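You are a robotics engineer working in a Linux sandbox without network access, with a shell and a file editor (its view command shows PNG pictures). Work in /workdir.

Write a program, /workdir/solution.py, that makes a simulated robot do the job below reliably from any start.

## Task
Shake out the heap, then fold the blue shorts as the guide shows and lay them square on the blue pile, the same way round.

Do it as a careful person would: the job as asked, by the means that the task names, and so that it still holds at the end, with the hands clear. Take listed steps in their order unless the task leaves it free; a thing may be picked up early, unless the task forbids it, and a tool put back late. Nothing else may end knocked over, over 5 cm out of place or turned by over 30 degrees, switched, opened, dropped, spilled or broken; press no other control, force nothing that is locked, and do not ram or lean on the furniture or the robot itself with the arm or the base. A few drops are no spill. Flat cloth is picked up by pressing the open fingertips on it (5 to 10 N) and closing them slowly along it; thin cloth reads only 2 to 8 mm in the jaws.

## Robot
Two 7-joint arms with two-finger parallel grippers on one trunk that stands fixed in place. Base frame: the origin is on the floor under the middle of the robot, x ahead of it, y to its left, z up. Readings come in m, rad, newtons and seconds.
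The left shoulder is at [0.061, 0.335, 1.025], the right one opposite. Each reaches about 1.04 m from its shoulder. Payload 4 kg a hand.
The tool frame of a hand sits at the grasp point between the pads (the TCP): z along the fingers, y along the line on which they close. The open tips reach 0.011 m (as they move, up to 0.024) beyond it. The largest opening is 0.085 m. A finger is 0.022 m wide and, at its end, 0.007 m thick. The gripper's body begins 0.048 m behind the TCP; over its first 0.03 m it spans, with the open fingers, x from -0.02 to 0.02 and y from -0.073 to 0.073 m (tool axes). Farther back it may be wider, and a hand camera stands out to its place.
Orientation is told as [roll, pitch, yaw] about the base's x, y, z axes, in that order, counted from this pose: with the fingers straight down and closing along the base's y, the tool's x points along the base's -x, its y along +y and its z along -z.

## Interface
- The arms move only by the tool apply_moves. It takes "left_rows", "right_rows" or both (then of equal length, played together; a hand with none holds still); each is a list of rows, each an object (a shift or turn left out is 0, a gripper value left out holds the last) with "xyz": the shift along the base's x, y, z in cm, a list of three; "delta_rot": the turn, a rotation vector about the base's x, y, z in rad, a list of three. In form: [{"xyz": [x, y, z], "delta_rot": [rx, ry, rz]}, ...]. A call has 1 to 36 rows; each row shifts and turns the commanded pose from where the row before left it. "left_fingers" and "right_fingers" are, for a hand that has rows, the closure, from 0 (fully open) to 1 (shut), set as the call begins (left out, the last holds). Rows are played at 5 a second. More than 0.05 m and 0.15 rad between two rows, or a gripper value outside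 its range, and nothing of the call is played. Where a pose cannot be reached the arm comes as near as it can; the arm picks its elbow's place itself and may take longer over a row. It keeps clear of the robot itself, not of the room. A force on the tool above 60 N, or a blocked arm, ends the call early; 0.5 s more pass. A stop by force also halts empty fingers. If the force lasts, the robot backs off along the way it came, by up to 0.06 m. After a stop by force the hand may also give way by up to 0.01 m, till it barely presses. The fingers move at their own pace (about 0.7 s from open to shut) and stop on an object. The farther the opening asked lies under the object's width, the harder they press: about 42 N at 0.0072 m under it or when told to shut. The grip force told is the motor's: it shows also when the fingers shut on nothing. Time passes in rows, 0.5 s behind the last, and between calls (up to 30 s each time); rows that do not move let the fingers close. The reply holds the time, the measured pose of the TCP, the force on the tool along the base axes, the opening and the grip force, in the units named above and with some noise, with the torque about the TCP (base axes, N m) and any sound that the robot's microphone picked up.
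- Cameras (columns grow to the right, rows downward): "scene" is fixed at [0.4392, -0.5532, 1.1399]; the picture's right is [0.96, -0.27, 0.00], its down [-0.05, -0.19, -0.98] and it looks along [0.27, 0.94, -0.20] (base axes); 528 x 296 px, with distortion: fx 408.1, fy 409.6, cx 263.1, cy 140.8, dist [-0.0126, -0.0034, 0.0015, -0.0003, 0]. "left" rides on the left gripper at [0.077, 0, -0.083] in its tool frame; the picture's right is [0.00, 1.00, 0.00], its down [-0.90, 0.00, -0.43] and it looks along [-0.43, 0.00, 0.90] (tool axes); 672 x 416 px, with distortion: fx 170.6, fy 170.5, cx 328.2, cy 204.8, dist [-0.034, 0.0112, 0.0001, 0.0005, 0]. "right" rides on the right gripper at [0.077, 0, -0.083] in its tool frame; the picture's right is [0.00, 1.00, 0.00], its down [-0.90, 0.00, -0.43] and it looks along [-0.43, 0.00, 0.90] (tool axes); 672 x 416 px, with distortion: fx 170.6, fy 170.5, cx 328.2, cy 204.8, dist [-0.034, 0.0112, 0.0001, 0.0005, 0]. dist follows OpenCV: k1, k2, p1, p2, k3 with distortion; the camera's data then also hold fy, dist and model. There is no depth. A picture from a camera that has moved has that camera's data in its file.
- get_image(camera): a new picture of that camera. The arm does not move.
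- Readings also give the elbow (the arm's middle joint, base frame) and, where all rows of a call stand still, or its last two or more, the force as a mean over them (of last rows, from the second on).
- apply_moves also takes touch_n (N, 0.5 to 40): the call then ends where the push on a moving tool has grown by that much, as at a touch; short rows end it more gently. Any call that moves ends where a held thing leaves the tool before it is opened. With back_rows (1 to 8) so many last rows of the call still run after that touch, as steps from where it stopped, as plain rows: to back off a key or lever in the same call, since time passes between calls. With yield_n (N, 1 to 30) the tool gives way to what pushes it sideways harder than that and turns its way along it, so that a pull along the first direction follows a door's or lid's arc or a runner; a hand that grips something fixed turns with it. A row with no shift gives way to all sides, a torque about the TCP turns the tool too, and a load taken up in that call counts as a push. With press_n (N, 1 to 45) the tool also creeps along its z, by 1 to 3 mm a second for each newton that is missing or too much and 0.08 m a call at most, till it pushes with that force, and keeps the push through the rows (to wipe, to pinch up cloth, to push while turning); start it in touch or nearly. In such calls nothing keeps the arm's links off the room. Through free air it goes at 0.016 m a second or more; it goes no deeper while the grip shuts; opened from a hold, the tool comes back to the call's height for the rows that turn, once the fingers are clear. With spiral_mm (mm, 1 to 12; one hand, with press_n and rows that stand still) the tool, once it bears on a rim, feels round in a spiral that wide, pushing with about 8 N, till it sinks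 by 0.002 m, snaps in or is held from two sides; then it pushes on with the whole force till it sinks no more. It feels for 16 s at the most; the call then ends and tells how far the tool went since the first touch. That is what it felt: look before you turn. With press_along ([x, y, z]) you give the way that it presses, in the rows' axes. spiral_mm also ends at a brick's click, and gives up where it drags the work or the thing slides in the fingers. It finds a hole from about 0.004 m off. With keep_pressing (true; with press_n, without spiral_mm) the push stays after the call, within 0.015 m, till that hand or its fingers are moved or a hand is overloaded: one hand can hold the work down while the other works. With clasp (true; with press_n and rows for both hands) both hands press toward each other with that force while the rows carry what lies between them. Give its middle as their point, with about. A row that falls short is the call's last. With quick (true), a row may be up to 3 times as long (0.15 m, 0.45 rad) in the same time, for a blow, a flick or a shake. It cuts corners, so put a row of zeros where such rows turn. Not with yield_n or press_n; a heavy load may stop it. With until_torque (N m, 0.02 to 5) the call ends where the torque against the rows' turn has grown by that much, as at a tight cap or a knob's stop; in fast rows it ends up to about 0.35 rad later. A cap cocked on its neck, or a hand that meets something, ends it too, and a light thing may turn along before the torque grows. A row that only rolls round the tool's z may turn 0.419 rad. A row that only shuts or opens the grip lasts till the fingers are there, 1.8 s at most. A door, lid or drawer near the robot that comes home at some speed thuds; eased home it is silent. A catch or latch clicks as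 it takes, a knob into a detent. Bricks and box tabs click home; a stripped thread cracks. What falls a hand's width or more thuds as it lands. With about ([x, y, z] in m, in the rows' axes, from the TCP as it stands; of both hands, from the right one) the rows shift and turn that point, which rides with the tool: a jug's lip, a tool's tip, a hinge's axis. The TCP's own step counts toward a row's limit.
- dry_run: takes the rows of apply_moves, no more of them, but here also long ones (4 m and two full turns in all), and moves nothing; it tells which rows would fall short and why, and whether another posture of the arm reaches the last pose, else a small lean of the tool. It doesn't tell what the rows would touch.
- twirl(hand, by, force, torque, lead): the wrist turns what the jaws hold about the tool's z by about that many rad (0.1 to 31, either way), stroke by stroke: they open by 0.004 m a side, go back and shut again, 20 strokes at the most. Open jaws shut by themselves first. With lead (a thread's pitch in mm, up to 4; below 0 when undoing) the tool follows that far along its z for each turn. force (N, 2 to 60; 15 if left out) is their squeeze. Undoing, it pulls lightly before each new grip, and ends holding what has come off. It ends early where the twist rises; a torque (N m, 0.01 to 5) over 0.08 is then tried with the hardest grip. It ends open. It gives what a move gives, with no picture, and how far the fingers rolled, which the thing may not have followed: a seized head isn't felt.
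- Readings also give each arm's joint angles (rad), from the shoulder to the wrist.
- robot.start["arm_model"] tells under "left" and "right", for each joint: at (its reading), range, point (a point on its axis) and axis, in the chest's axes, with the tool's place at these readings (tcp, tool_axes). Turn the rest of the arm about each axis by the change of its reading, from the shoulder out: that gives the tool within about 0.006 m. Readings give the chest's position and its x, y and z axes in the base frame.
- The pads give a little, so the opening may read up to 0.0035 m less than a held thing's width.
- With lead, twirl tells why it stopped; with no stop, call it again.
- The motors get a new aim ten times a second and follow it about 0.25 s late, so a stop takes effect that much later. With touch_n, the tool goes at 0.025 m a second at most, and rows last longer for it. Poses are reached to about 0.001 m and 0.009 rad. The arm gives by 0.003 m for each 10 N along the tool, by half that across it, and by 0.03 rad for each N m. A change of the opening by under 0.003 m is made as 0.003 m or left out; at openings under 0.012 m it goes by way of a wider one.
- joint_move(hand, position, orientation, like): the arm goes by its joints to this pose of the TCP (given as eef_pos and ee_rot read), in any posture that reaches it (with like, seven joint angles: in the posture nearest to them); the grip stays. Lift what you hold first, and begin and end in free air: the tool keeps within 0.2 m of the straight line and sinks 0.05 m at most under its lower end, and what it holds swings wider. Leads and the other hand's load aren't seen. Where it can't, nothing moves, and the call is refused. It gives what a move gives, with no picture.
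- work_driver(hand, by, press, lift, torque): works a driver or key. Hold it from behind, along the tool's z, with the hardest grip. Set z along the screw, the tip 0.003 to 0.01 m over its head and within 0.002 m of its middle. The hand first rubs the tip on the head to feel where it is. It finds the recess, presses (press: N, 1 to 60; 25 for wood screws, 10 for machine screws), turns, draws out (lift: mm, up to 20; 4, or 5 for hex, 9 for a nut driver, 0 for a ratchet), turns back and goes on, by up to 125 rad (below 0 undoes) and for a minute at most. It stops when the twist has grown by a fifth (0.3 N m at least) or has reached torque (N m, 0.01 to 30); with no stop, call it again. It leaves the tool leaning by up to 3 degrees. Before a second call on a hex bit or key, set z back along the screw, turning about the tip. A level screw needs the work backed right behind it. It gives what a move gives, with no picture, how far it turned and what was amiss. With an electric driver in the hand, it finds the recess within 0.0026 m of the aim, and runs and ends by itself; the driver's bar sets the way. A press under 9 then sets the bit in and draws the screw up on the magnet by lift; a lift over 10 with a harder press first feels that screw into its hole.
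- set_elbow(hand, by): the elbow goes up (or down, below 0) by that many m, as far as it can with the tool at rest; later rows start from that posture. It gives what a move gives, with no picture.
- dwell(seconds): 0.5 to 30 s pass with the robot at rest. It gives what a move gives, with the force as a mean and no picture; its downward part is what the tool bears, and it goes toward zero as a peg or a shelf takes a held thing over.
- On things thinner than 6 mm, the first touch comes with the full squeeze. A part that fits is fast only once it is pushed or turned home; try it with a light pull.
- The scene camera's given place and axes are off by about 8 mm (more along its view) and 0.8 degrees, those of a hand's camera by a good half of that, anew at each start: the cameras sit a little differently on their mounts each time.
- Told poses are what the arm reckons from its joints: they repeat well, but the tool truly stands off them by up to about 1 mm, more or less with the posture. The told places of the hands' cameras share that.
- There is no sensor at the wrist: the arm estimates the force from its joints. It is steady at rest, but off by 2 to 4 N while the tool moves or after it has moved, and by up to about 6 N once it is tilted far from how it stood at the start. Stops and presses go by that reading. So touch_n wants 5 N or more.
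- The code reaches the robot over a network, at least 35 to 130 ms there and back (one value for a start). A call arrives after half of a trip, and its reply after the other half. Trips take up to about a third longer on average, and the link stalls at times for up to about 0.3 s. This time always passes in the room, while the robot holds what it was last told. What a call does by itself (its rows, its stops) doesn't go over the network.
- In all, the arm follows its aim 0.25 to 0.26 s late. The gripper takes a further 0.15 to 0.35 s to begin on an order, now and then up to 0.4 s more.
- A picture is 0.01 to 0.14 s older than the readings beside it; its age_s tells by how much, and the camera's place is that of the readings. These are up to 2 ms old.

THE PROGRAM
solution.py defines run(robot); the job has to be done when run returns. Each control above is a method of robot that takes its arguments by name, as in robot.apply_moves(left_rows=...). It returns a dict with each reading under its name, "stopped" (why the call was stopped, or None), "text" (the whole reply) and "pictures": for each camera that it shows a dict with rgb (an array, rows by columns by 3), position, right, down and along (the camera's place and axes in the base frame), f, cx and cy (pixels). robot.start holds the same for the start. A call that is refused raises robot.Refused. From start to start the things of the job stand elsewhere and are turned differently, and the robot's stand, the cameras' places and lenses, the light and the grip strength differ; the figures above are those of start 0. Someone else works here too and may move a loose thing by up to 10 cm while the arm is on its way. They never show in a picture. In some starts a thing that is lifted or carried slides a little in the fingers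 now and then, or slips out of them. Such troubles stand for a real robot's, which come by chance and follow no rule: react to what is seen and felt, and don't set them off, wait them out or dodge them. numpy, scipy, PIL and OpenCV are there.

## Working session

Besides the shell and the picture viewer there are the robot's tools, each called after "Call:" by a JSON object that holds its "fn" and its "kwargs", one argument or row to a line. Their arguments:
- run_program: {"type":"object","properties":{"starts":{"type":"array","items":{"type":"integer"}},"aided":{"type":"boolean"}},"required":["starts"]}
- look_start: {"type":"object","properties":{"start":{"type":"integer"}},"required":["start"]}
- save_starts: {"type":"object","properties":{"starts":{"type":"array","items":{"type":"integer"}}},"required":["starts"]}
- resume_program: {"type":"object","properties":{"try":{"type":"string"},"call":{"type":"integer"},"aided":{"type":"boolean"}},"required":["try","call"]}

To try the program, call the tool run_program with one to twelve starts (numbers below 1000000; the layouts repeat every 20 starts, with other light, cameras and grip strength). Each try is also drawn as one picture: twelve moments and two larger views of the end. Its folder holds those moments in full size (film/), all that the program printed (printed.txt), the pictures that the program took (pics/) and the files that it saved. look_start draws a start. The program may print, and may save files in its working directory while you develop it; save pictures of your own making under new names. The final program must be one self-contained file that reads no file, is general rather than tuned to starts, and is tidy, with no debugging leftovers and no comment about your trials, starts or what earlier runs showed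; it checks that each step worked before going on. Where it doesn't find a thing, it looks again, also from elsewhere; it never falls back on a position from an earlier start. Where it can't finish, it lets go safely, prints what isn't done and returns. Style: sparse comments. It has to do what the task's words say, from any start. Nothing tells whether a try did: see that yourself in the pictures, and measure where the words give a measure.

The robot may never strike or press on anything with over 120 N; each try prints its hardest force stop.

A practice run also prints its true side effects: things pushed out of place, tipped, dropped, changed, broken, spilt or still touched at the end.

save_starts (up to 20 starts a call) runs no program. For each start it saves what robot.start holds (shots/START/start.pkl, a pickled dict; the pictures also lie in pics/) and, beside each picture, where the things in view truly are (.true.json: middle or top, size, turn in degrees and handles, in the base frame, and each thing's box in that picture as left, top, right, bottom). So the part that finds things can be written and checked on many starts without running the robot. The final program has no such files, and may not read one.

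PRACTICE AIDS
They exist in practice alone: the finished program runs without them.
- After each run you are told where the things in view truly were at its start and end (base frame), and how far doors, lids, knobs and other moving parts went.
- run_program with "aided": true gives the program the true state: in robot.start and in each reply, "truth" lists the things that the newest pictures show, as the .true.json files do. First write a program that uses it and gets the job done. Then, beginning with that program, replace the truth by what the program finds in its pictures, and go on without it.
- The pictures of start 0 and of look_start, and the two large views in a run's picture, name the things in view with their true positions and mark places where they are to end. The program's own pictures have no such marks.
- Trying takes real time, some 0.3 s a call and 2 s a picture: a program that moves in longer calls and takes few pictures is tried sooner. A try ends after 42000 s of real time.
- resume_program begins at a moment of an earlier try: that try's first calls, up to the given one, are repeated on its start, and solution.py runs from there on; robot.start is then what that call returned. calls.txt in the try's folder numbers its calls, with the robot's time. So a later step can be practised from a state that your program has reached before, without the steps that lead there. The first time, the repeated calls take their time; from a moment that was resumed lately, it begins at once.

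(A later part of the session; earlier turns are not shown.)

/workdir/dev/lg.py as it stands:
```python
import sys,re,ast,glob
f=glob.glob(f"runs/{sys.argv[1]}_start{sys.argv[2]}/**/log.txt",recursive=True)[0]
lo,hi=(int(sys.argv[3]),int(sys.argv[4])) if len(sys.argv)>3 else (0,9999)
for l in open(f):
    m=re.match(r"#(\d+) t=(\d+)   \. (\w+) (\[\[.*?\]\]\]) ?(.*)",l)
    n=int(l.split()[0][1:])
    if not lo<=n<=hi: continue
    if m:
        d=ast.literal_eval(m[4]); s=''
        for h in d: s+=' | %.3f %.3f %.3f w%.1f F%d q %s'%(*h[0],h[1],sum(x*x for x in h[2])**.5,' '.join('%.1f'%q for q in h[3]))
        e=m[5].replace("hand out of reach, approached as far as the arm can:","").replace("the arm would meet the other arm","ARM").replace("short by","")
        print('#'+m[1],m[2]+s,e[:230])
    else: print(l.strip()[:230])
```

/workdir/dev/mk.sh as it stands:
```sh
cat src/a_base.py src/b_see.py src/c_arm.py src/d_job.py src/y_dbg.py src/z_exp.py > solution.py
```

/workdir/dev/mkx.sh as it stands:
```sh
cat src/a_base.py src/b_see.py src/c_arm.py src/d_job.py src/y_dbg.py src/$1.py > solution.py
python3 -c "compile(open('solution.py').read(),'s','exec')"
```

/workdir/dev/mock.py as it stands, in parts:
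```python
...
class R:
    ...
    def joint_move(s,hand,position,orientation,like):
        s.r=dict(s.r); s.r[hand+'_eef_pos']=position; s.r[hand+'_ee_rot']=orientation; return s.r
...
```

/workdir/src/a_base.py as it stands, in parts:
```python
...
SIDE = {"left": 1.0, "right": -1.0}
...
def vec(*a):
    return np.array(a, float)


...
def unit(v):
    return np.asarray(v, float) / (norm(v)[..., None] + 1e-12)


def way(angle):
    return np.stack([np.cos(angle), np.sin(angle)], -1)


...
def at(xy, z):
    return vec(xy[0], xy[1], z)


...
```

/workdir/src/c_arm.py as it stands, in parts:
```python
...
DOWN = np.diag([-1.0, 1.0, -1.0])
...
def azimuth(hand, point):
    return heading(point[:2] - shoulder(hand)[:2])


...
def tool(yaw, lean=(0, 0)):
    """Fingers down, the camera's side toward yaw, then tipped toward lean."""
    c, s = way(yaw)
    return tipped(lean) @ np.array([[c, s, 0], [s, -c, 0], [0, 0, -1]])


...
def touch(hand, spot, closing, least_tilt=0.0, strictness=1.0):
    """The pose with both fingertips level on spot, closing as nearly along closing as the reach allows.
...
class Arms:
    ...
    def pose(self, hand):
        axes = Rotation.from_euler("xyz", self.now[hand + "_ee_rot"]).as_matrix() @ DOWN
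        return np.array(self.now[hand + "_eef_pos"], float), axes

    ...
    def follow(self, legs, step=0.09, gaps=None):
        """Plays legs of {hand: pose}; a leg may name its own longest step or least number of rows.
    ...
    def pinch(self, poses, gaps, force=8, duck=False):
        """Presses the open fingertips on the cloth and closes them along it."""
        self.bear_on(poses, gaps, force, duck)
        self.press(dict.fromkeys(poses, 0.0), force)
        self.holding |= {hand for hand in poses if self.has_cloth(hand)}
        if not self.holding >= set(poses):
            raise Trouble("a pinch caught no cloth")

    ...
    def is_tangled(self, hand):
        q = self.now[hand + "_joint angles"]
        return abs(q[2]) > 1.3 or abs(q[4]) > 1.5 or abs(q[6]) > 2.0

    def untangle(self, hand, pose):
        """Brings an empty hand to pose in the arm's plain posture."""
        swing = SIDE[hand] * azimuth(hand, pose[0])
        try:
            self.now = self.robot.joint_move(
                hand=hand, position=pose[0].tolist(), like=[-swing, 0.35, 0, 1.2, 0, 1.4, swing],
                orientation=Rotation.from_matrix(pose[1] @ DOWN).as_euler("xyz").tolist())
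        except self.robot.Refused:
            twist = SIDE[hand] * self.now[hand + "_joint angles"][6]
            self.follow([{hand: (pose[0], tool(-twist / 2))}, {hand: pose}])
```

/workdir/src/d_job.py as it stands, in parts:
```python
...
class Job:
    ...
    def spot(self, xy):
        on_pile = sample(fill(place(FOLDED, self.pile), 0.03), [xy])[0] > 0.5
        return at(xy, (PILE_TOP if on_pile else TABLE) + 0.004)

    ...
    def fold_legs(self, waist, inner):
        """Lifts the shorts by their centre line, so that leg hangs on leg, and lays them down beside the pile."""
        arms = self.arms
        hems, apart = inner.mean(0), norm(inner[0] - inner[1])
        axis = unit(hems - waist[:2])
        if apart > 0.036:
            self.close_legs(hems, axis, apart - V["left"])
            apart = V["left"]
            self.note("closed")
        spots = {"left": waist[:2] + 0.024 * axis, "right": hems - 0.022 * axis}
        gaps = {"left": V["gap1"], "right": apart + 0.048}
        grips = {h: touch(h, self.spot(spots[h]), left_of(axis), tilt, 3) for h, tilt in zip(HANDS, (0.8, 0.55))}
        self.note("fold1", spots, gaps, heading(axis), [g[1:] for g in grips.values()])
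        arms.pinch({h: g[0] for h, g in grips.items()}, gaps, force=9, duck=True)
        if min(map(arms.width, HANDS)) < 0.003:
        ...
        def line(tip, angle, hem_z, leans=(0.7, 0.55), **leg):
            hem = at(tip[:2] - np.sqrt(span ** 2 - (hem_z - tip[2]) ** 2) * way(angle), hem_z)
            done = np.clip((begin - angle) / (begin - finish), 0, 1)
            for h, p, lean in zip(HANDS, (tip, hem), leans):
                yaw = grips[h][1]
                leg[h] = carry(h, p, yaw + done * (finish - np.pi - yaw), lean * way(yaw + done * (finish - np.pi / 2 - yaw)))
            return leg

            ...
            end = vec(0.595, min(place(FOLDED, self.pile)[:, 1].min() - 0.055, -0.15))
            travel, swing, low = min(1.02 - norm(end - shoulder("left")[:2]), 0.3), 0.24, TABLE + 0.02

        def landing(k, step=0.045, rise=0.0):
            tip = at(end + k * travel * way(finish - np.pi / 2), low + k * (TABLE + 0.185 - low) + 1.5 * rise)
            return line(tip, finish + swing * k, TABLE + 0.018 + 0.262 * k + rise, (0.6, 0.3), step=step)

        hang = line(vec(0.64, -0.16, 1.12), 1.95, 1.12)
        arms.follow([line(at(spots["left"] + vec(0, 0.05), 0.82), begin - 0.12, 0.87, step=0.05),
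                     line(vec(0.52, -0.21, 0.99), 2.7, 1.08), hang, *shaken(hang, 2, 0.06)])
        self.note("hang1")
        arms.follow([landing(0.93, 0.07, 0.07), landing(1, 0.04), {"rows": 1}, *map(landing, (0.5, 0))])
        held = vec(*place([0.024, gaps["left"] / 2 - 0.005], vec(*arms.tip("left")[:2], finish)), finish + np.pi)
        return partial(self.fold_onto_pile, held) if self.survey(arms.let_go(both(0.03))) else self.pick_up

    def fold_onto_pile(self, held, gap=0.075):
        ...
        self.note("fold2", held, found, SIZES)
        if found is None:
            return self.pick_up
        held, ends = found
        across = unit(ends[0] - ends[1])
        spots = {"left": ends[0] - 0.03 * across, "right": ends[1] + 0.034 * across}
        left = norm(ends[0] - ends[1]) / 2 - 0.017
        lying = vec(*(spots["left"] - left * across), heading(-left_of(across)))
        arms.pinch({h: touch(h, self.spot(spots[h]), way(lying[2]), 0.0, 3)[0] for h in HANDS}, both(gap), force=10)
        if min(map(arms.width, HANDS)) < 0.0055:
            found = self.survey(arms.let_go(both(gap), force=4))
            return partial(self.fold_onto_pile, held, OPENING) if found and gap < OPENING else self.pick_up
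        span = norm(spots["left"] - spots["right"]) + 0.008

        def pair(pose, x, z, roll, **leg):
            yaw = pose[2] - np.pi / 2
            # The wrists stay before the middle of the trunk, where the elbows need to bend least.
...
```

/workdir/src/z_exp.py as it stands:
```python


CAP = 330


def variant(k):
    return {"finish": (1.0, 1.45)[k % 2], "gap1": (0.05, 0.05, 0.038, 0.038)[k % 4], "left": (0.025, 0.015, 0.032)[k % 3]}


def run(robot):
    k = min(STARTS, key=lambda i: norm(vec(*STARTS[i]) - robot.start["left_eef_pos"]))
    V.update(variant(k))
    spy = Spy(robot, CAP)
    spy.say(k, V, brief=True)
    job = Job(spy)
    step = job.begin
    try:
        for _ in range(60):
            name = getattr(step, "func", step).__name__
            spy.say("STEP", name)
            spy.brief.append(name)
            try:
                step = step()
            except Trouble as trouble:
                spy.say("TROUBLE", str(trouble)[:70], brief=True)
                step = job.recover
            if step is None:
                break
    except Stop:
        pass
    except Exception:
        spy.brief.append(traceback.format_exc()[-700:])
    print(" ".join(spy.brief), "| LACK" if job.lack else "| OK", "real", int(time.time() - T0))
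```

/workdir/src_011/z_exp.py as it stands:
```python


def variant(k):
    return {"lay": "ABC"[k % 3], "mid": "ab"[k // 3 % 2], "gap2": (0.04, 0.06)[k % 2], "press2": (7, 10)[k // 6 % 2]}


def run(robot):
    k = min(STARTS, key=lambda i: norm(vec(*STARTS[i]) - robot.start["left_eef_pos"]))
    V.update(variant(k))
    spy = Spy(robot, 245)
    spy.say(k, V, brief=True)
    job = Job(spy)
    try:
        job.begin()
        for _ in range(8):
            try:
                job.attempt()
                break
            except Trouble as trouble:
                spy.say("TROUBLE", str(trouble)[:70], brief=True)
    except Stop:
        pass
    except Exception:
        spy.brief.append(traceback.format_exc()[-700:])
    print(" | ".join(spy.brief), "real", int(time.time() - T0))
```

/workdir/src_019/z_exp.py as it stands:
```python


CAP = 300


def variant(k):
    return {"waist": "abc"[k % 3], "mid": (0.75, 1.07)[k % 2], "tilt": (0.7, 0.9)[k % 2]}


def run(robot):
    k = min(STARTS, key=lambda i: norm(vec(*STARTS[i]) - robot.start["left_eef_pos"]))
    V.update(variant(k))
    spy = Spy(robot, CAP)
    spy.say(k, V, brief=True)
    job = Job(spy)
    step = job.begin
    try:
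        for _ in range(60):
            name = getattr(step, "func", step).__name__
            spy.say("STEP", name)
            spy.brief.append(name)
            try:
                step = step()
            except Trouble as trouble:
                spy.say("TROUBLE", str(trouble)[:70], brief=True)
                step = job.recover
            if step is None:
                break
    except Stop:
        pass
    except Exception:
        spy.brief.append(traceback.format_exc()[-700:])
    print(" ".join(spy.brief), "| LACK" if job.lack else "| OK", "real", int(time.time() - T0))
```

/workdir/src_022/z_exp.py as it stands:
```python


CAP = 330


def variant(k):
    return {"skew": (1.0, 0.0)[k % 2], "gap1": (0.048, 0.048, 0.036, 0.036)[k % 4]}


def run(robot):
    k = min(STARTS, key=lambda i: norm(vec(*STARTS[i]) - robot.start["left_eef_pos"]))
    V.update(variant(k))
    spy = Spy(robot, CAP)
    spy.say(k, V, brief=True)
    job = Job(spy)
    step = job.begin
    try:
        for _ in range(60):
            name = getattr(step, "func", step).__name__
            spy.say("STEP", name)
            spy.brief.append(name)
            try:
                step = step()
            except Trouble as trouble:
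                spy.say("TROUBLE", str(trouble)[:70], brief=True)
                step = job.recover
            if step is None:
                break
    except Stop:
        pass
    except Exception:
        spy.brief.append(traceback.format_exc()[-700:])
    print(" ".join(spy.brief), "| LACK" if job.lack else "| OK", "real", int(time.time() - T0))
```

```bash
cd /workdir; for k in 0 1 2 3 4 5 10 19; do echo == $k; python3 dev/lg.py 025 $k 19 60 | grep "\['" | cut -c1-270; done; python3 dev/lg.py 025 3 19 60 | grep -v true | cut -c1-200
```

```text
== 0
#24 58 | 0.473 -0.326 0.786 w50.5 F1 q 1.0 1.5 -1.0 0.7 1.9 1.5 -1.8 | 0.878 -0.323 0.785 w73.3 F1 q 0.1 1.1 0.2 0.9 -0.4 0.5 0.3 ['left  row 9 (row 9: ARM;  0.014 m and 0.0 rad)']
#28 64 | 0.470 -0.319 0.794 w0.0 F1 q 1.0 1.4 -1.0 0.8 1.8 1.5 -1.8 | 0.874 -0.322 0.847 w0.0 F2 q 0.1 1.0 0.3 1.0 -0.4 0.6 0.2 ['left  row 2 (row 2: ARM;  0.023 m and 0.035 rad)']
#29 65 | 0.476 -0.304 0.821 w0.0 F1 q 0.9 1.4 -1.1 0.9 1.8 1.5 -1.7 | 0.871 -0.341 0.928 w0.0 F2 q 0.1 0.9 0.3 0.9 -0.4 0.7 0.0 ['left  row 1 (row 1: ARM;  0.049 m and 0.087 rad)']
== 1
#24 56 | 0.473 -0.342 0.787 w49.5 F1 q 1.6 1.4 0.9 0.9 -0.2 0.7 -1.2 | 0.877 -0.375 0.784 w73.5 F2 q 0.1 1.2 0.4 0.9 -0.6 0.6 0.4 ['left  row 9 (row 9: ARM;  0.032 m and 0.0 rad)']
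#28 66 | 0.469 -0.344 0.807 w0.0 F2 q 1.5 1.8 2.5 0.8 -2.0 1.5 -0.7 | 0.873 -0.373 0.847 w0.0 F1 q 0.0 1.1 0.3 0.9 -0.5 0.6 0.3 ['left  row 2 (row 2: ARM;  0.007 m and 0.017 rad)']
#29 67 | 0.470 -0.339 0.815 w0.0 F3 q 1.5 1.8 2.5 0.9 -1.9 1.5 -0.7 | 0.871 -0.376 0.930 w0.0 F1 q 0.1 1.0 0.4 0.9 -0.5 0.8 0.1 ['left  row 1 (row 1: ARM;  0.071 m and 0.105 rad)']
#42 96 | 0.509 -0.307 0.865 w0.0 F1 q 1.0 1.1 0.1 0.7 -0.1 1.1 -0.8 | 0.721 -0.318 0.889 w0.0 F2 q 0.1 1.0 0.3 0.8 -0.3 1.3 0.0 ['left  row 3 (row 3: ARM;  0.027 m and 0.0 rad)']
== 2
#24 58 | 0.472 -0.306 0.789 w50.1 F2 q 1.3 1.2 0.2 0.9 0.8 0.9 -1.7 | 0.879 -0.353 0.785 w72.8 F1 q 0.0 1.1 0.2 0.9 -0.3 0.5 0.2 ['left  row 10 (row 10: ARM;  0.035 m and 0.0 rad)']
#28 66 | 0.472 -0.277 0.860 w0.0 F2 q 1.5 1.1 0.7 1.1 0.1 0.8 -1.1 | 0.868 -0.360 0.956 w0.0 F3 q 0.1 0.9 0.3 0.9 -0.3 0.8 -0.1 ['left  row 4 (row 4: ARM;  0.036 m and 0.052 rad)']
== 3
#24 59 | 0.473 -0.360 0.785 w50.1 F0 q 1.6 1.4 1.0 0.7 -0.3 0.9 -1.1 | 0.878 -0.357 0.785 w73.6 F2 q 0.0 1.1 0.3 1.0 -0.5 0.6 0.4 ['left  row 9 (row 9: ARM;  0.013 m and 0.0 rad)']
#28 65 | 0.468 -0.343 0.807 w0.0 F1 q 1.6 1.4 1.2 0.9 -0.6 0.9 -0.9 | 0.873 -0.357 0.847 w0.0 F1 q 0.0 1.0 0.1 0.9 -0.3 0.6 0.2 ['left  row 2 (row 2: ARM;  0.006 m and 0.017 rad)']
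#40 91 | 0.511 -0.272 0.958 w0.0 F2 q 0.7 1.2 -1.3 0.7 1.2 1.4 -1.2 | 0.722 -0.278 0.991 w0.0 F1 q 0.1 0.9 0.0 0.7 -0.0 1.5 -0.1 ['left  row 5 (row 5: ARM;  0.034 m and 0.0 rad)']
== 4
#24 57 | 0.473 -0.339 0.789 w49.9 F2 q 1.6 1.3 0.9 0.9 -0.1 0.7 -1.2 | 0.877 -0.375 0.784 w72.8 F3 q 0.1 1.2 0.4 1.0 -0.6 0.6 0.4 ['left  row 9 (row 9: ARM;  0.035 m and 0.0 rad)']
#28 64 | 0.469 -0.344 0.807 w0.0 F1 q 1.6 1.5 1.4 0.9 -0.9 1.0 -0.7 | 0.873 -0.373 0.847 w0.0 F2 q 0.0 1.0 0.2 0.9 -0.4 0.6 0.2 ['left  row 2 (row 2: ARM;  0.006 m and 0.017 rad)']
== 5
#24 53 | 0.472 -0.305 0.789 w50.4 F1 q 1.2 1.2 -0.1 0.9 1.1 1.0 -1.8 | 0.878 -0.352 0.785 w73.4 F3 q 0.1 1.1 0.2 0.9 -0.4 0.5 0.2 ['left  row 9 (row 9: ARM;  0.035 m and 0.0 rad)']
#28 62 | 0.466 -0.293 0.831 w0.0 F1 q 1.6 1.2 0.9 1.0 -0.2 0.8 -1.0 | 0.869 -0.351 0.887 w0.0 F2 q 0.0 1.0 0.2 0.9 -0.2 0.7 0.0 ['left  row 3 (row 3: ARM;  0.005 m and 0.0 rad)']
#40 88 | 0.511 -0.267 0.967 w0.0 F2 q 0.7 1.1 -1.2 0.7 1.1 1.4 -1.2 | 0.722 -0.279 0.989 w0.0 F1 q 0.1 0.9 -0.0 0.7 0.0 1.5 -0.2 ['left  row 5 (row 5: ARM;  0.023 m and 0.0 rad)']
== 10
#24 59 | 0.473 -0.326 0.784 w50.4 F2 q 1.0 1.4 -1.0 0.7 1.8 1.4 -1.8 | 0.879 -0.340 0.785 w73.6 F1 q 0.1 1.1 0.2 0.9 -0.4 0.5 0.2 ['left  row 9 (row 9: ARM;  0.014 m and 0.0 rad)']
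#28 63 | 0.470 -0.319 0.795 w0.0 F2 q 1.0 1.4 -1.0 0.8 1.8 1.4 -1.8 | 0.872 -0.339 0.847 w0.0 F2 q 0.1 1.0 0.3 1.0 -0.4 0.6 0.1 ['left  row 2 (row 2: ARM;  0.022 m and 0.035 rad)']
#29 68 | 0.480 -0.290 0.851 w0.0 F3 q 1.0 1.8 -2.3 1.0 3.0 2.0 -1.2 | 0.871 -0.352 0.929 w0.0 F1 q 0.1 0.9 0.3 0.9 -0.4 0.7 0.0 ['left  row 1 (row 1: ARM;  0.016 m and 0.017 rad)']
== 19
#24 60 | 0.474 -0.325 0.786 w50.0 F1 q 1.0 1.4 -1.0 0.7 1.8 1.4 -1.8 | 0.878 -0.340 0.785 w73.6 F2 q 0.1 1.1 0.2 0.9 -0.3 0.5 0.2 ['left  row 9 (row 9: ARM;  0.014 m and 0.0 rad)']
#28 66 | 0.470 -0.321 0.794 w0.0 F1 q 1.0 1.4 -1.0 0.8 1.8 1.4 -1.8 | 0.873 -0.340 0.847 w0.0 F1 q 0.1 1.0 0.2 1.0 -0.3 0.6 0.1 ['left  row 2 (row 2: ARM;  0.023 m and 0.035 rad)']
#29 67 | 0.474 -0.305 0.821 w0.0 F2 q 1.0 1.4 -1.0 0.8 1.8 1.5 -1.7 | 0.871 -0.352 0.927 w0.0 F2 q 0.1 0.9 0.3 0.9 -0.4 0.7 0.0 ['left  row 1 (row 1: ARM;  0.049 m and 0.087 rad)']
#41 92 | 0.510 -0.296 0.895 w0.0 F3 q 0.7 1.2 -1.1 0.7 1.1 1.3 -1.2 | 0.722 -0.298 0.940 w0.0 F1 q 0.1 0.9 0.2 0.8 -0.2 1.4 -0.0 ['left  row 4 (row 4: ARM;  0.047 m and 0.0 rad)']
#19 50 | 0.541 -0.011 1.161 w85.2 F1 q 0.7 0.6 0.1 0.7 0.1 1.7 -0.6 | 0.782 -0.363 0.766 w84.8 F1 q 0.1 1.1 0.4 1.1 -0.6 0.8 0.4 
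#20 51 | 0.541 -0.011 1.161 w85.2 F1 q 0.7 0.6 0.1 0.7 0.1 1.7 -0.6 | 0.782 -0.363 0.766 w84.8 F1 q 0.1 1.1 0.4 1.1 -0.6 0.8 0.4 
#21 53 | 0.541 -0.011 1.161 w85.2 F1 q 0.7 0.6 0.1 0.7 0.1 1.7 -0.6 | 0.782 -0.363 0.766 w44.9 F1 q 0.1 1.1 0.4 1.1 -0.6 0.8 0.4 
#22 54 | 0.541 -0.011 1.161 w85.2 F1 q 0.7 0.6 0.1 0.7 0.1 1.7 -0.6 | 0.782 -0.363 0.801 w44.9 F2 q 0.1 1.0 0.4 1.1 -0.6 0.8 0.4 
#23 t=54 closed p5
#23 t=54 fold1 p5 {'left': [0.479, -0.374], 'right': [0.883, -0.358]} {'left': 0.05, 'right': 0.073} 0.04 [[-0.137, 1.216], [0.047, 0.328]]
#24 59 | 0.473 -0.360 0.785 w50.1 F0 q 1.6 1.4 1.0 0.7 -0.3 0.9 -1.1 | 0.878 -0.357 0.785 w73.6 F2 q 0.0 1.1 0.3 1.0 -0.5 0.6 0.4 ['left  row 9 (row 9: ARM;  0.013 m and 0.0 rad)']
#25 60 | 0.472 -0.373 0.767 w50.1 F1 q 1.5 1.5 1.0 0.7 -0.3 0.9 -1.2 | 0.878 -0.359 0.766 w73.6 F1 q 0.0 1.2 0.2 1.0 -0.5 0.5 0.4 
#26 61 | 0.472 -0.373 0.767 w50.1 F2 q 1.5 1.5 1.0 0.7 -0.3 0.9 -1.2 | 0.878 -0.359 0.767 w73.6 F1 q 0.0 1.2 0.2 1.0 -0.5 0.5 0.4 
#27 63 | 0.472 -0.373 0.767 w0.0 F2 q 1.5 1.5 1.0 0.7 -0.3 0.9 -1.2 | 0.878 -0.359 0.767 w0.0 F1 q 0.0 1.2 0.2 1.0 -0.5 0.5 0.4 
#28 65 | 0.468 -0.343 0.807 w0.0 F1 q 1.6 1.4 1.2 0.9 -0.6 0.9 -0.9 | 0.873 -0.357 0.847 w0.0 F1 q 0.0 1.0 0.1 0.9 -0.3 0.6 0.2 ['left  row 2 (row 2: ARM;  0.006 m and 0.017 rad)']
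#29 70 | 0.628 -0.159 1.135 w0.0 F1 q 0.9 0.7 0.0 0.7 0.5 1.2 0.3 | 0.782 -0.539 1.136 w0.0 F0 q -0.2 0.8 0.3 0.6 -0.4 1.3 -0.7 
#30 t=70 hang1 p6
#31 75 | 0.494 -0.103 0.802 w0.0 F2 q 1.2 0.8 0.4 1.7 0.7 0.3 0.0 | 0.450 -0.507 0.773 w0.0 F1 q -0.6 0.6 -0.1 2.2 -0.7 0.0 -0.4 
#32 76 | 0.494 -0.103 0.802 w30.0 F2 q 1.2 0.8 0.4 1.7 0.7 0.3 0.0 | 0.450 -0.508 0.773 w30.0 F1 q -0.6 0.6 -0.1 2.2 -0.7 0.0 -0.4 
#33 77 | 0.479 -0.101 0.912 w30.0 F1 q 1.2 0.6 0.2 1.7 0.6 0.6 0.2 | 0.442 -0.506 0.887 w30.0 F1 q -0.3 0.3 0.3 2.1 -0.5 0.5 -0.7 
#34 80 | 0.541 -0.011 1.160 w84.8 F1 q 0.8 0.6 0.3 0.7 -0.1 1.7 -0.6 | 0.541 -0.420 1.160 w85.2 F0 q -0.2 0.3 0.1 1.2 -0.1 1.5 0.2 
#35 t=80 pile p7 [0.66, -0.04, -0.137] 1.0
#36 t=80 survey p8 0.076
#36 t=80 ===== fold2
#36 t=80 fold2 p8 [0.488, -0.078, 4.592] [[0.498, -0.089, 4.644], [[0.479, -0.342], [0.745, -0.36]]] [[0.009, 0.011], 0.053, 1.0, [-0.001, 0.265], [None, 0, 0, 0, 0, 0], 0.001]
#37 82 | 0.503 -0.343 0.766 w74.7 F3 q 1.3 1.4 0.5 0.6 0.1 0.9 -1.3 | 0.711 -0.358 0.763 w75.1 F1 q -0.0 1.1 0.1 1.0 -0.1 1.1 0.0 
#38 84 | 0.503 -0.343 0.766 w74.7 F3 q 1.3 1.4 0.5 0.6 0.1 0.9 -1.3 | 0.711 -0.358 0.764 w75.1 F1 q -0.0 1.1 0.1 1.0 -0.1 1.1 0.0 
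#39 86 | 0.503 -0.343 0.766 w0.0 F3 q 1.3 1.4 0.5 0.6 0.1 0.9 -1.3 | 0.711 -0.358 0.763 w0.0 F1 q -0.0 1.1 0.1 1.0 -0.1 1.1 0.0 
#40 91 | 0.511 -0.272 0.958 w0.0 F2 q 0.7 1.2 -1.3 0.7 1.2 1.4 -1.2 | 0.722 -0.278 0.991 w0.0 F1 q 0.1 0.9 0.0 0.7 -0.0 1.5 -0.1 ['left  row 5 (row 5: ARM;  0.034 m and 0.0 rad)']
#41 94 | 0.765 0.064 1.097 w0.0 F1 q 0.1 1.0 -1.4 0.6 1.4 1.5 1.0 | 0.739 -0.145 1.099 w0.0 F1 q 0.6 0.8 1.0 0.7 -0.6 1.5 -1.7 
#42 t=94 hang2 p9 0.21 [8.0, 8.0]
#43 99 | 0.546 0.091 0.795 w0.0 F2 q 0.1 1.3 -1.0 2.3 2.5 1.7 -0.8 | 0.518 -0.118 0.795 w0.0 F2 q 1.1 1.0 0.3 2.3 -0.8 -0.9 -1.9 
#44 t=99 laid2 p10 0.002
#45 100 | 0.546 0.091 0.797 w27.9 F4 q 0.1 1.3 -1.0 2.3 2.5 1.7 -0.8 | 0.518 -0.117 0.795 w27.9 F2 q 1.1 1.0 0.3 2.3 -0.8 -0.9 -1.9 
#46 104 | 0.611 0.083 0.963 w27.9 F2 q -0.0 1.1 -1.6 1.1 1.3 1.7 0.6 | 0.583 -0.124 0.965 w27.9 F1 q 0.9 0.7 1.0 1.3 -0.6 1.3 -1.7 
```

```bash
cd /workdir; python3 - <<'E'
p='src/c_arm.py'; s=open(p).read()
old=s[s.index('    def untangle(self'):]
new='''    def untangle(self, hand, pose, elbow_out=0.0):
        """Brings an empty hand to pose in the arm's plain posture."""
        swing, out = SIDE[hand] * azimuth(hand, pose[0]), elbow_out
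        try:
            self.now = self.robot.joint_move(
                hand=hand, position=pose[0].tolist(), like=[-swing - 0.7 * out, 0.35 + 0.1 * out, -out, 1.2, 0.35 * out, 1.4, swing - 0.2 * out],
                orientation=Rotation.from_matrix(pose[1] @ DOWN).as_euler("xyz").tolist())
        except self.robot.Refused:
            twist = SIDE[hand] * self.now[hand + "_joint angles"][6]
            self.follow([{hand: (pose[0], tool(-twist / 2))}, {hand: pose}])

    def make_room(self):
        """Swings the right elbow outward, so that the left hand can work under that arm."""
        if self.now["right_joint angles"][2] > -0.9:
            self.untangle("right", self.pose("right"), 1.25)
'''
s=s.replace(old,new)
s=s.replace("return abs(q[2]) > 1.3 or","return abs(q[2]) > 1.45 or")
open(p,'w').write(s)
p='src/d_job.py'; s=open(p).read()
s=s.replace('''        axis = unit(hems - waist[:2])
        if apart > 0.036:''','''        axis = unit(hems - waist[:2])
        arms.make_room()
        if apart > 0.036:''')
s=s.replace('''        arms.pinch({h: touch(h, self.spot(spots[h]), way(lying[2]), 0.0, 3)[0]''','''        arms.make_room()
        arms.pinch({h: touch(h, self.spot(spots[h]), way(lying[2]), 0.0, 3)[0]''')
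s=s.replace("line(at(spots[\"left\"] + vec(0, 0.05), 0.82), begin - 0.12, 0.87, step=0.05)","line(at(spots[\"left\"] + vec(0, 0.06), 0.80), begin - 0.14, 0.87, step=0.05)")
open(p,'w').write(s)
E
sh dev/mkx.sh z_dry
```

```text
(no output)
```

Call:
{"fn": "run_program", "kwargs": {
  "starts": [0,1,2,3,4,5,10,19],
  "aided": true
}}

```text
start 0: the program ran to its end; ended at 104 s after 45 calls; force stops 0; side effects: none; picture: runs/026_start0/film.png
truly, at the start (base frame, m): blue shorts middle [0.641, 0.435, 0.767], its own corners (two of the hem, then the upper outer ends) [[0.619, 0.484, 0.736], [0.604, 0.354, 0.736], [0.617, 0.365, 0.763], [0.591, 0.42, 0.737]], the middle of its top edge [0.672, 0.358, 0.803], 21% lying open; folded blue shorts middle [0.688, -0.013, 0.759], turned -66.0 degrees; folded blue shorts middle [0.669, -0.005, 0.743], turned -67.0 degrees
truly, at the end (base frame, m): blue shorts middle [0.641, 0.435, 0.767], its own corners (two of the hem, then the upper outer ends) [[0.619, 0.484, 0.736], [0.604, 0.354, 0.736], [0.617, 0.365, 0.763], [0.591, 0.42, 0.737]], the middle of its top edge [0.672, 0.358, 0.803], 21% lying open; folded blue shorts middle [0.688, -0.013, 0.759], turned -66.0 degrees; folded blue shorts middle [0.669, -0.005, 0.743], turned -67.0 degrees
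#0 t=0 0 {'finish': 1.0, 'gap1': 0.05, 'left': 0.025}
@25(0.21)
@47(0.21)
@79(0.21)

start 1: the program ran to its end; ended at 106 s after 46 calls; force stops 0; side effects: none; picture: runs/026_start1/film.png
truly, at the start (base frame, m): blue shorts middle [0.641, 0.435, 0.767], its own corners (two of the hem, then the upper outer ends) [[0.62, 0.484, 0.736], [0.604, 0.354, 0.736], [0.617, 0.365, 0.763], [0.591, 0.42, 0.737]], the middle of its top edge [0.672, 0.358, 0.803], 21% lying open; folded blue shorts middle [0.639, -0.03, 0.759], turned -91.0 degrees; folded blue shorts middle [0.628, -0.035, 0.743], turned -92.0 degrees
truly, at the end (base frame, m): blue shorts middle [0.641, 0.435, 0.767], its own corners (two of the hem, then the upper outer ends) [[0.62, 0.484, 0.736], [0.604, 0.354, 0.736], [0.617, 0.365, 0.763], [0.591, 0.42, 0.737]], the middle of its top edge [0.672, 0.358, 0.803], 21% lying open; folded blue shorts middle [0.64, -0.03, 0.759], turned -91.0 degrees; folded blue shorts middle [0.628, -0.035, 0.743], turned -92.0 degrees
#0 t=0 1 {'finish': 1.45, 'gap1': 0.05, 'left': 0.025}
@25(0.21)
@45(0.21)
@81(0.21)

start 2: the program ran to its end; ended at 99 s after 44 calls; force stops 0; side effects: none; picture: runs/026_start2/film.png
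truly, at the start (base frame, m): blue shorts middle [0.641, 0.435, 0.767], its own corners (two of the hem, then the upper outer ends) [[0.62, 0.484, 0.736], [0.604, 0.354, 0.736], [0.617, 0.365, 0.763], [0.591, 0.42, 0.737]], the middle of its top edge [0.672, 0.358, 0.803], 21% lying open; folded blue shorts middle [0.668, 0.08, 0.759], turned -83.0 degrees; folded blue shorts middle [0.659, 0.079, 0.743], turned -84.0 degrees
truly, at the end (base frame, m): blue shorts middle [0.641, 0.435, 0.767], its own corners (two of the hem, then the upper outer ends) [[0.62, 0.484, 0.736], [0.604, 0.354, 0.736], [0.617, 0.365, 0.763], [0.591, 0.42, 0.737]], the middle of its top edge [0.672, 0.358, 0.803], 21% lying open; folded blue shorts middle [0.668, 0.08, 0.759], turned -83.0 degrees; folded blue shorts middle [0.659, 0.079, 0.743], turned -84.0 degrees
#0 t=0 2 {'finish': 1.0, 'gap1': 0.05, 'left': 0.025}
@24(0.21)
@44(0.21)
@77(0.21)

start 3: the program ran to its end; ended at 99 s after 44 calls; force stops 0; side effects: none; picture: runs/026_start3/film.png
truly, at the start (base frame, m): blue shorts middle [0.641, 0.435, 0.767], its own corners (two of the hem, then the upper outer ends) [[0.619, 0.484, 0.736], [0.604, 0.354, 0.736], [0.617, 0.365, 0.763], [0.591, 0.42, 0.737]], the middle of its top edge [0.672, 0.358, 0.803], 21% lying open; folded blue shorts middle [0.653, -0.045, 0.759], turned -97.0 degrees; folded blue shorts middle [0.642, -0.041, 0.743], turned -98.0 degrees
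truly, at the end (base frame, m): blue shorts middle [0.641, 0.435, 0.767], its own corners (two of the hem, then the upper outer ends) [[0.619, 0.484, 0.736], [0.604, 0.354, 0.736], [0.617, 0.365, 0.763], [0.591, 0.42, 0.737]], the middle of its top edge [0.672, 0.358, 0.803], 21% lying open; folded blue shorts middle [0.653, -0.045, 0.759], turned -97.0 degrees; folded blue shorts middle [0.642, -0.041, 0.743], turned -99.0 degrees
#0 t=0 3 {'finish': 1.45, 'gap1': 0.05, 'left': 0.025}
@23(0.21)
@44(0.21)
@77(0.21)

start 4: the program ran to its end; ended at 103 s after 44 calls; force stops 0; side effects: none; picture: runs/026_start4/film.png
truly, at the start (base frame, m): blue shorts middle [0.641, 0.435, 0.767], its own corners (two of the hem, then the upper outer ends) [[0.619, 0.484, 0.736], [0.604, 0.354, 0.736], [0.617, 0.365, 0.763], [0.591, 0.42, 0.737]], the middle of its top edge [0.672, 0.358, 0.803], 21% lying open; folded blue shorts middle [0.658, -0.049, 0.759], turned -99.0 degrees; folded blue shorts middle [0.649, -0.044, 0.743], turned -100.0 degrees
truly, at the end (base frame, m): blue shorts middle [0.641, 0.435, 0.767], its own corners (two of the hem, then the upper outer ends) [[0.619, 0.484, 0.736], [0.604, 0.354, 0.736], [0.617, 0.365, 0.763], [0.591, 0.42, 0.737]], the middle of its top edge [0.672, 0.358, 0.803], 21% lying open; folded blue shorts middle [0.659, -0.049, 0.759], turned -99.0 degrees; folded blue shorts middle [0.649, -0.044, 0.743], turned -100.0 degrees
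#0 t=0 4 {'finish': 1.0, 'gap1': 0.05, 'left': 0.025}
@25(0.21)
@47(0.21)
@81(0.21)

start 5: the program ran to its end; ended at 109 s after 46 calls; force stops 0; side effects: none; picture: runs/026_start5/film.png
truly, at the start (base frame, m): blue shorts middle [0.641, 0.435, 0.767], its own corners (two of the hem, then the upper outer ends) [[0.619, 0.484, 0.736], [0.604, 0.354, 0.736], [0.617, 0.365, 0.763], [0.591, 0.42, 0.737]], the middle of its top edge [0.672, 0.358, 0.803], 21% lying open; folded blue shorts middle [0.667, 0.056, 0.759], turned -82.0 degrees; folded blue shorts middle [0.659, 0.055, 0.743], turned -83.0 degrees
truly, at the end (base frame, m): blue shorts middle [0.641, 0.435, 0.767], its own corners (two of the hem, then the upper outer ends) [[0.619, 0.484, 0.736], [0.604, 0.354, 0.736], [0.617, 0.365, 0.763], [0.591, 0.42, 0.737]], the middle of its top edge [0.672, 0.358, 0.803], 21% lying open; folded blue shorts middle [0.667, 0.055, 0.759], turned -82.0 degrees; folded blue shorts middle [0.659, 0.055, 0.743], turned -83.0 degrees
#0 t=0 5 {'finish': 1.45, 'gap1': 0.05, 'left': 0.025}
@24(0.21)
@45(0.21)
@82(0.21)

start 10: the program ran to its end; ended at 102 s after 44 calls; force stops 0; side effects: none; picture: runs/026_start10/film.png
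truly, at the start (base frame, m): blue shorts middle [0.641, 0.435, 0.767], its own corners (two of the hem, then the upper outer ends) [[0.62, 0.484, 0.736], [0.604, 0.354, 0.736], [0.617, 0.365, 0.763], [0.591, 0.42, 0.737]], the middle of its top edge [0.672, 0.358, 0.803], 21% lying open; folded blue shorts middle [0.664, -0.012, 0.759], turned -76.0 degrees; folded blue shorts middle [0.653, -0.009, 0.743], turned -77.0 degrees
truly, at the end (base frame, m): blue shorts middle [0.641, 0.435, 0.767], its own corners (two of the hem, then the upper outer ends) [[0.62, 0.484, 0.736], [0.604, 0.354, 0.736], [0.617, 0.365, 0.763], [0.591, 0.42, 0.737]], the middle of its top edge [0.672, 0.358, 0.803], 21% lying open; folded blue shorts middle [0.664, -0.012, 0.759], turned -76.0 degrees; folded blue shorts middle [0.653, -0.009, 0.743], turned -77.0 degrees
#0 t=0 10 {'finish': 1.0, 'gap1': 0.05, 'left': 0.025}
@24(0.21)
@45(0.21)
@78(0.21)

start 19: the program ran to its end; ended at 101 s after 44 calls; force stops 0; side effects: none; picture: runs/026_start19/film.png
truly, at the start (base frame, m): blue shorts middle [0.641, 0.435, 0.767], its own corners (two of the hem, then the upper outer ends) [[0.619, 0.484, 0.736], [0.604, 0.354, 0.736], [0.617, 0.365, 0.763], [0.591, 0.42, 0.737]], the middle of its top edge [0.672, 0.358, 0.803], 21% lying open; folded blue shorts middle [0.659, 0.049, 0.759], turned -99.0 degrees; folded blue shorts middle [0.65, 0.054, 0.743], turned -100.0 degrees
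truly, at the end (base frame, m): blue shorts middle [0.641, 0.435, 0.767], its own corners (two of the hem, then the upper outer ends) [[0.619, 0.484, 0.736], [0.604, 0.354, 0.736], [0.617, 0.365, 0.763], [0.591, 0.42, 0.737]], the middle of its top edge [0.672, 0.358, 0.803], 21% lying open; folded blue shorts middle [0.66, 0.049, 0.759], turned -99.0 degrees; folded blue shorts middle [0.65, 0.054, 0.743], turned -100.0 degrees
#0 t=0 19 {'finish': 1.45, 'gap1': 0.05, 'left': 0.025}
@24(0.21)
@45(0.21)
@78(0.21)
```

```bash
cd /workdir; for k in 0 1 2 3 4 5 10 19; do echo == $k; python3 dev/lg.py 026 $k 18 60 | grep "\['" | cut -c1-270; done; python3 dev/lg.py 026 3 18 60 | grep -v true | cut -c1-200
```

```text
== 0
== 1
== 2
== 3
== 4
== 5
== 10
== 19
#18 t=44 survey p4 0.076
#18 t=44 ===== fold1
#19 50 | 0.540 -0.011 1.162 w84.8 F1 q 0.7 0.6 0.1 0.7 0.1 1.7 -0.6 | 0.539 -0.420 1.159 w84.8 F1 q -0.8 0.5 -1.1 1.2 0.5 1.6 -0.2 
#20 52 | 0.540 -0.011 1.162 w84.8 F1 q 0.7 0.6 0.1 0.7 0.1 1.7 -0.6 | 0.781 -0.361 0.766 w84.8 F0 q -0.4 1.2 -0.8 1.1 0.9 0.9 -0.4 
#21 53 | 0.540 -0.011 1.162 w84.8 F2 q 0.7 0.6 0.1 0.7 0.1 1.7 -0.6 | 0.782 -0.362 0.767 w84.8 F0 q -0.4 1.2 -0.8 1.1 0.9 0.9 -0.4 
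#22 54 | 0.540 -0.011 1.162 w84.8 F2 q 0.7 0.6 0.1 0.7 0.1 1.7 -0.6 | 0.782 -0.362 0.767 w44.9 F0 q -0.4 1.2 -0.8 1.1 0.9 0.9 -0.4 
#23 55 | 0.540 -0.011 1.162 w84.8 F2 q 0.7 0.6 0.1 0.7 0.1 1.7 -0.6 | 0.783 -0.362 0.801 w44.9 F0 q -0.4 1.1 -0.8 1.0 0.9 0.9 -0.4 
#24 t=55 closed p5
#24 t=55 fold1 p5 {'left': [0.479, -0.374], 'right': [0.883, -0.358]} {'left': 0.05, 'right': 0.073} 0.04 [[-0.137, 1.216], [0.047, 0.328]]
#25 58 | 0.473 -0.373 0.766 w50.1 F2 q 1.4 1.4 0.3 0.6 0.6 0.9 -1.5 | 0.877 -0.357 0.767 w73.6 F1 q -0.3 1.3 -0.7 0.9 1.0 0.6 -0.4 
#26 59 | 0.472 -0.373 0.766 w50.1 F1 q 1.4 1.4 0.3 0.6 0.6 0.9 -1.5 | 0.877 -0.358 0.766 w73.6 F2 q -0.3 1.3 -0.7 0.9 1.0 0.6 -0.4 
#27 61 | 0.472 -0.373 0.766 w0.0 F2 q 1.4 1.4 0.3 0.6 0.6 0.9 -1.5 | 0.877 -0.358 0.766 w0.0 F2 q -0.3 1.3 -0.7 0.9 1.0 0.6 -0.4 
#28 66 | 0.628 -0.159 1.131 w0.0 F1 q 0.8 0.8 -0.2 0.7 0.7 1.2 0.2 | 0.781 -0.538 1.135 w0.0 F1 q -0.6 0.8 -0.8 0.6 0.6 1.3 -1.1 
#29 t=66 hang1 p6
#30 71 | 0.494 -0.104 0.805 w0.0 F0 q 1.1 0.8 0.1 1.7 1.1 0.4 -0.3 | 0.450 -0.508 0.774 w0.0 F1 q -0.7 0.6 -0.3 2.2 0.8 0.1 -2.0 
#31 73 | 0.494 -0.104 0.804 w30.0 F1 q 1.1 0.8 0.1 1.7 1.1 0.4 -0.3 | 0.450 -0.508 0.774 w30.0 F1 q -0.7 0.6 -0.3 2.2 0.8 0.1 -2.0 
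#32 74 | 0.479 -0.102 0.916 w30.0 F1 q 1.0 0.6 -0.1 1.7 0.9 0.7 0.0 | 0.443 -0.507 0.888 w30.0 F1 q -1.1 0.5 -0.8 2.1 0.5 0.5 -1.7 
#33 77 | 0.540 -0.010 1.159 w84.8 F1 q 0.7 0.6 0.0 0.7 0.1 1.7 -0.6 | 0.540 -0.420 1.159 w85.2 F1 q -0.9 0.6 -1.4 1.2 0.6 1.6 -0.3 
#34 t=77 pile p7 [0.66, -0.04, -0.136] 1.0
#35 t=77 survey p8 0.076
#35 t=77 ===== fold2
#35 t=77 fold2 p8 [0.488, -0.079, 4.592] [[0.498, -0.09, 4.642], [[0.479, -0.343], [0.744, -0.362]]] [[0.009, 0.011], 0.05, 1.0, [-0.001, 0.265], [None, 0, 0, 0, 0, 0], 0.001]
#36 80 | 0.503 -0.345 0.767 w74.7 F2 q 1.3 1.3 0.3 0.6 0.4 1.0 -1.4 | 0.711 -0.360 0.765 w75.1 F1 q -0.4 1.3 -1.0 0.9 1.0 1.3 -0.5 
#37 81 | 0.503 -0.345 0.767 w74.7 F2 q 1.3 1.3 0.3 0.6 0.4 1.0 -1.4 | 0.711 -0.360 0.765 w75.1 F1 q -0.4 1.3 -1.0 0.9 1.0 1.3 -0.5 
#38 83 | 0.503 -0.345 0.767 w0.0 F2 q 1.3 1.3 0.3 0.6 0.4 1.0 -1.4 | 0.711 -0.360 0.765 w0.0 F1 q -0.4 1.3 -1.0 0.9 1.0 1.3 -0.5 
#39 88 | 0.766 0.064 1.097 w0.0 F2 q 0.2 0.9 -0.8 0.6 0.8 1.3 1.1 | 0.739 -0.146 1.098 w0.0 F1 q 0.4 0.8 0.2 0.7 -0.1 1.4 -2.0 
#40 t=88 hang2 p9 0.21 [8.0, 8.0]
#41 93 | 0.547 0.091 0.795 w0.0 F2 q 0.5 1.0 -0.4 2.3 2.4 1.3 -1.3 | 0.518 -0.116 0.796 w0.0 F3 q 1.5 1.2 0.9 2.3 -0.4 -0.6 -2.6 
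#42 t=93 laid2 p10 0.001
#43 94 | 0.547 0.091 0.796 w27.9 F5 q 0.5 1.0 -0.4 2.3 2.4 1.3 -1.3 | 0.518 -0.116 0.796 w27.9 F3 q 1.5 1.2 0.9 2.3 -0.4 -0.6 -2.6 
#44 99 | 0.611 0.084 0.964 w27.9 F1 q 0.0 0.9 -1.0 1.1 0.8 1.4 0.8 | 0.582 -0.124 0.964 w27.9 F0 q 0.6 0.6 0.3 1.3 -0.2 1.2 -2.0 
```

```bash
cd /workdir; sed -i 's/^CAP = 330/CAP = 350/' src/z_exp.py; sh dev/mk.sh; python3 dev/mock.py 5 x | tail -5; rm -rf src_027; cp -r src src_027
```

```text
#0 t=0 5 {'finish': 1.45, 'gap1': 0.05, 'left': 0.032} begin pick_up take shake_out @66 spread @81 spread @97 spread @113 hang_by @133 spread @149 spread @165 spread @180 hang_by @200 spread @216 spread @232 spread @248 pick_up take shake_out @303 spread @318 spread @334 spread @350 hang_by | LACK real 10
352.1999999999998
```

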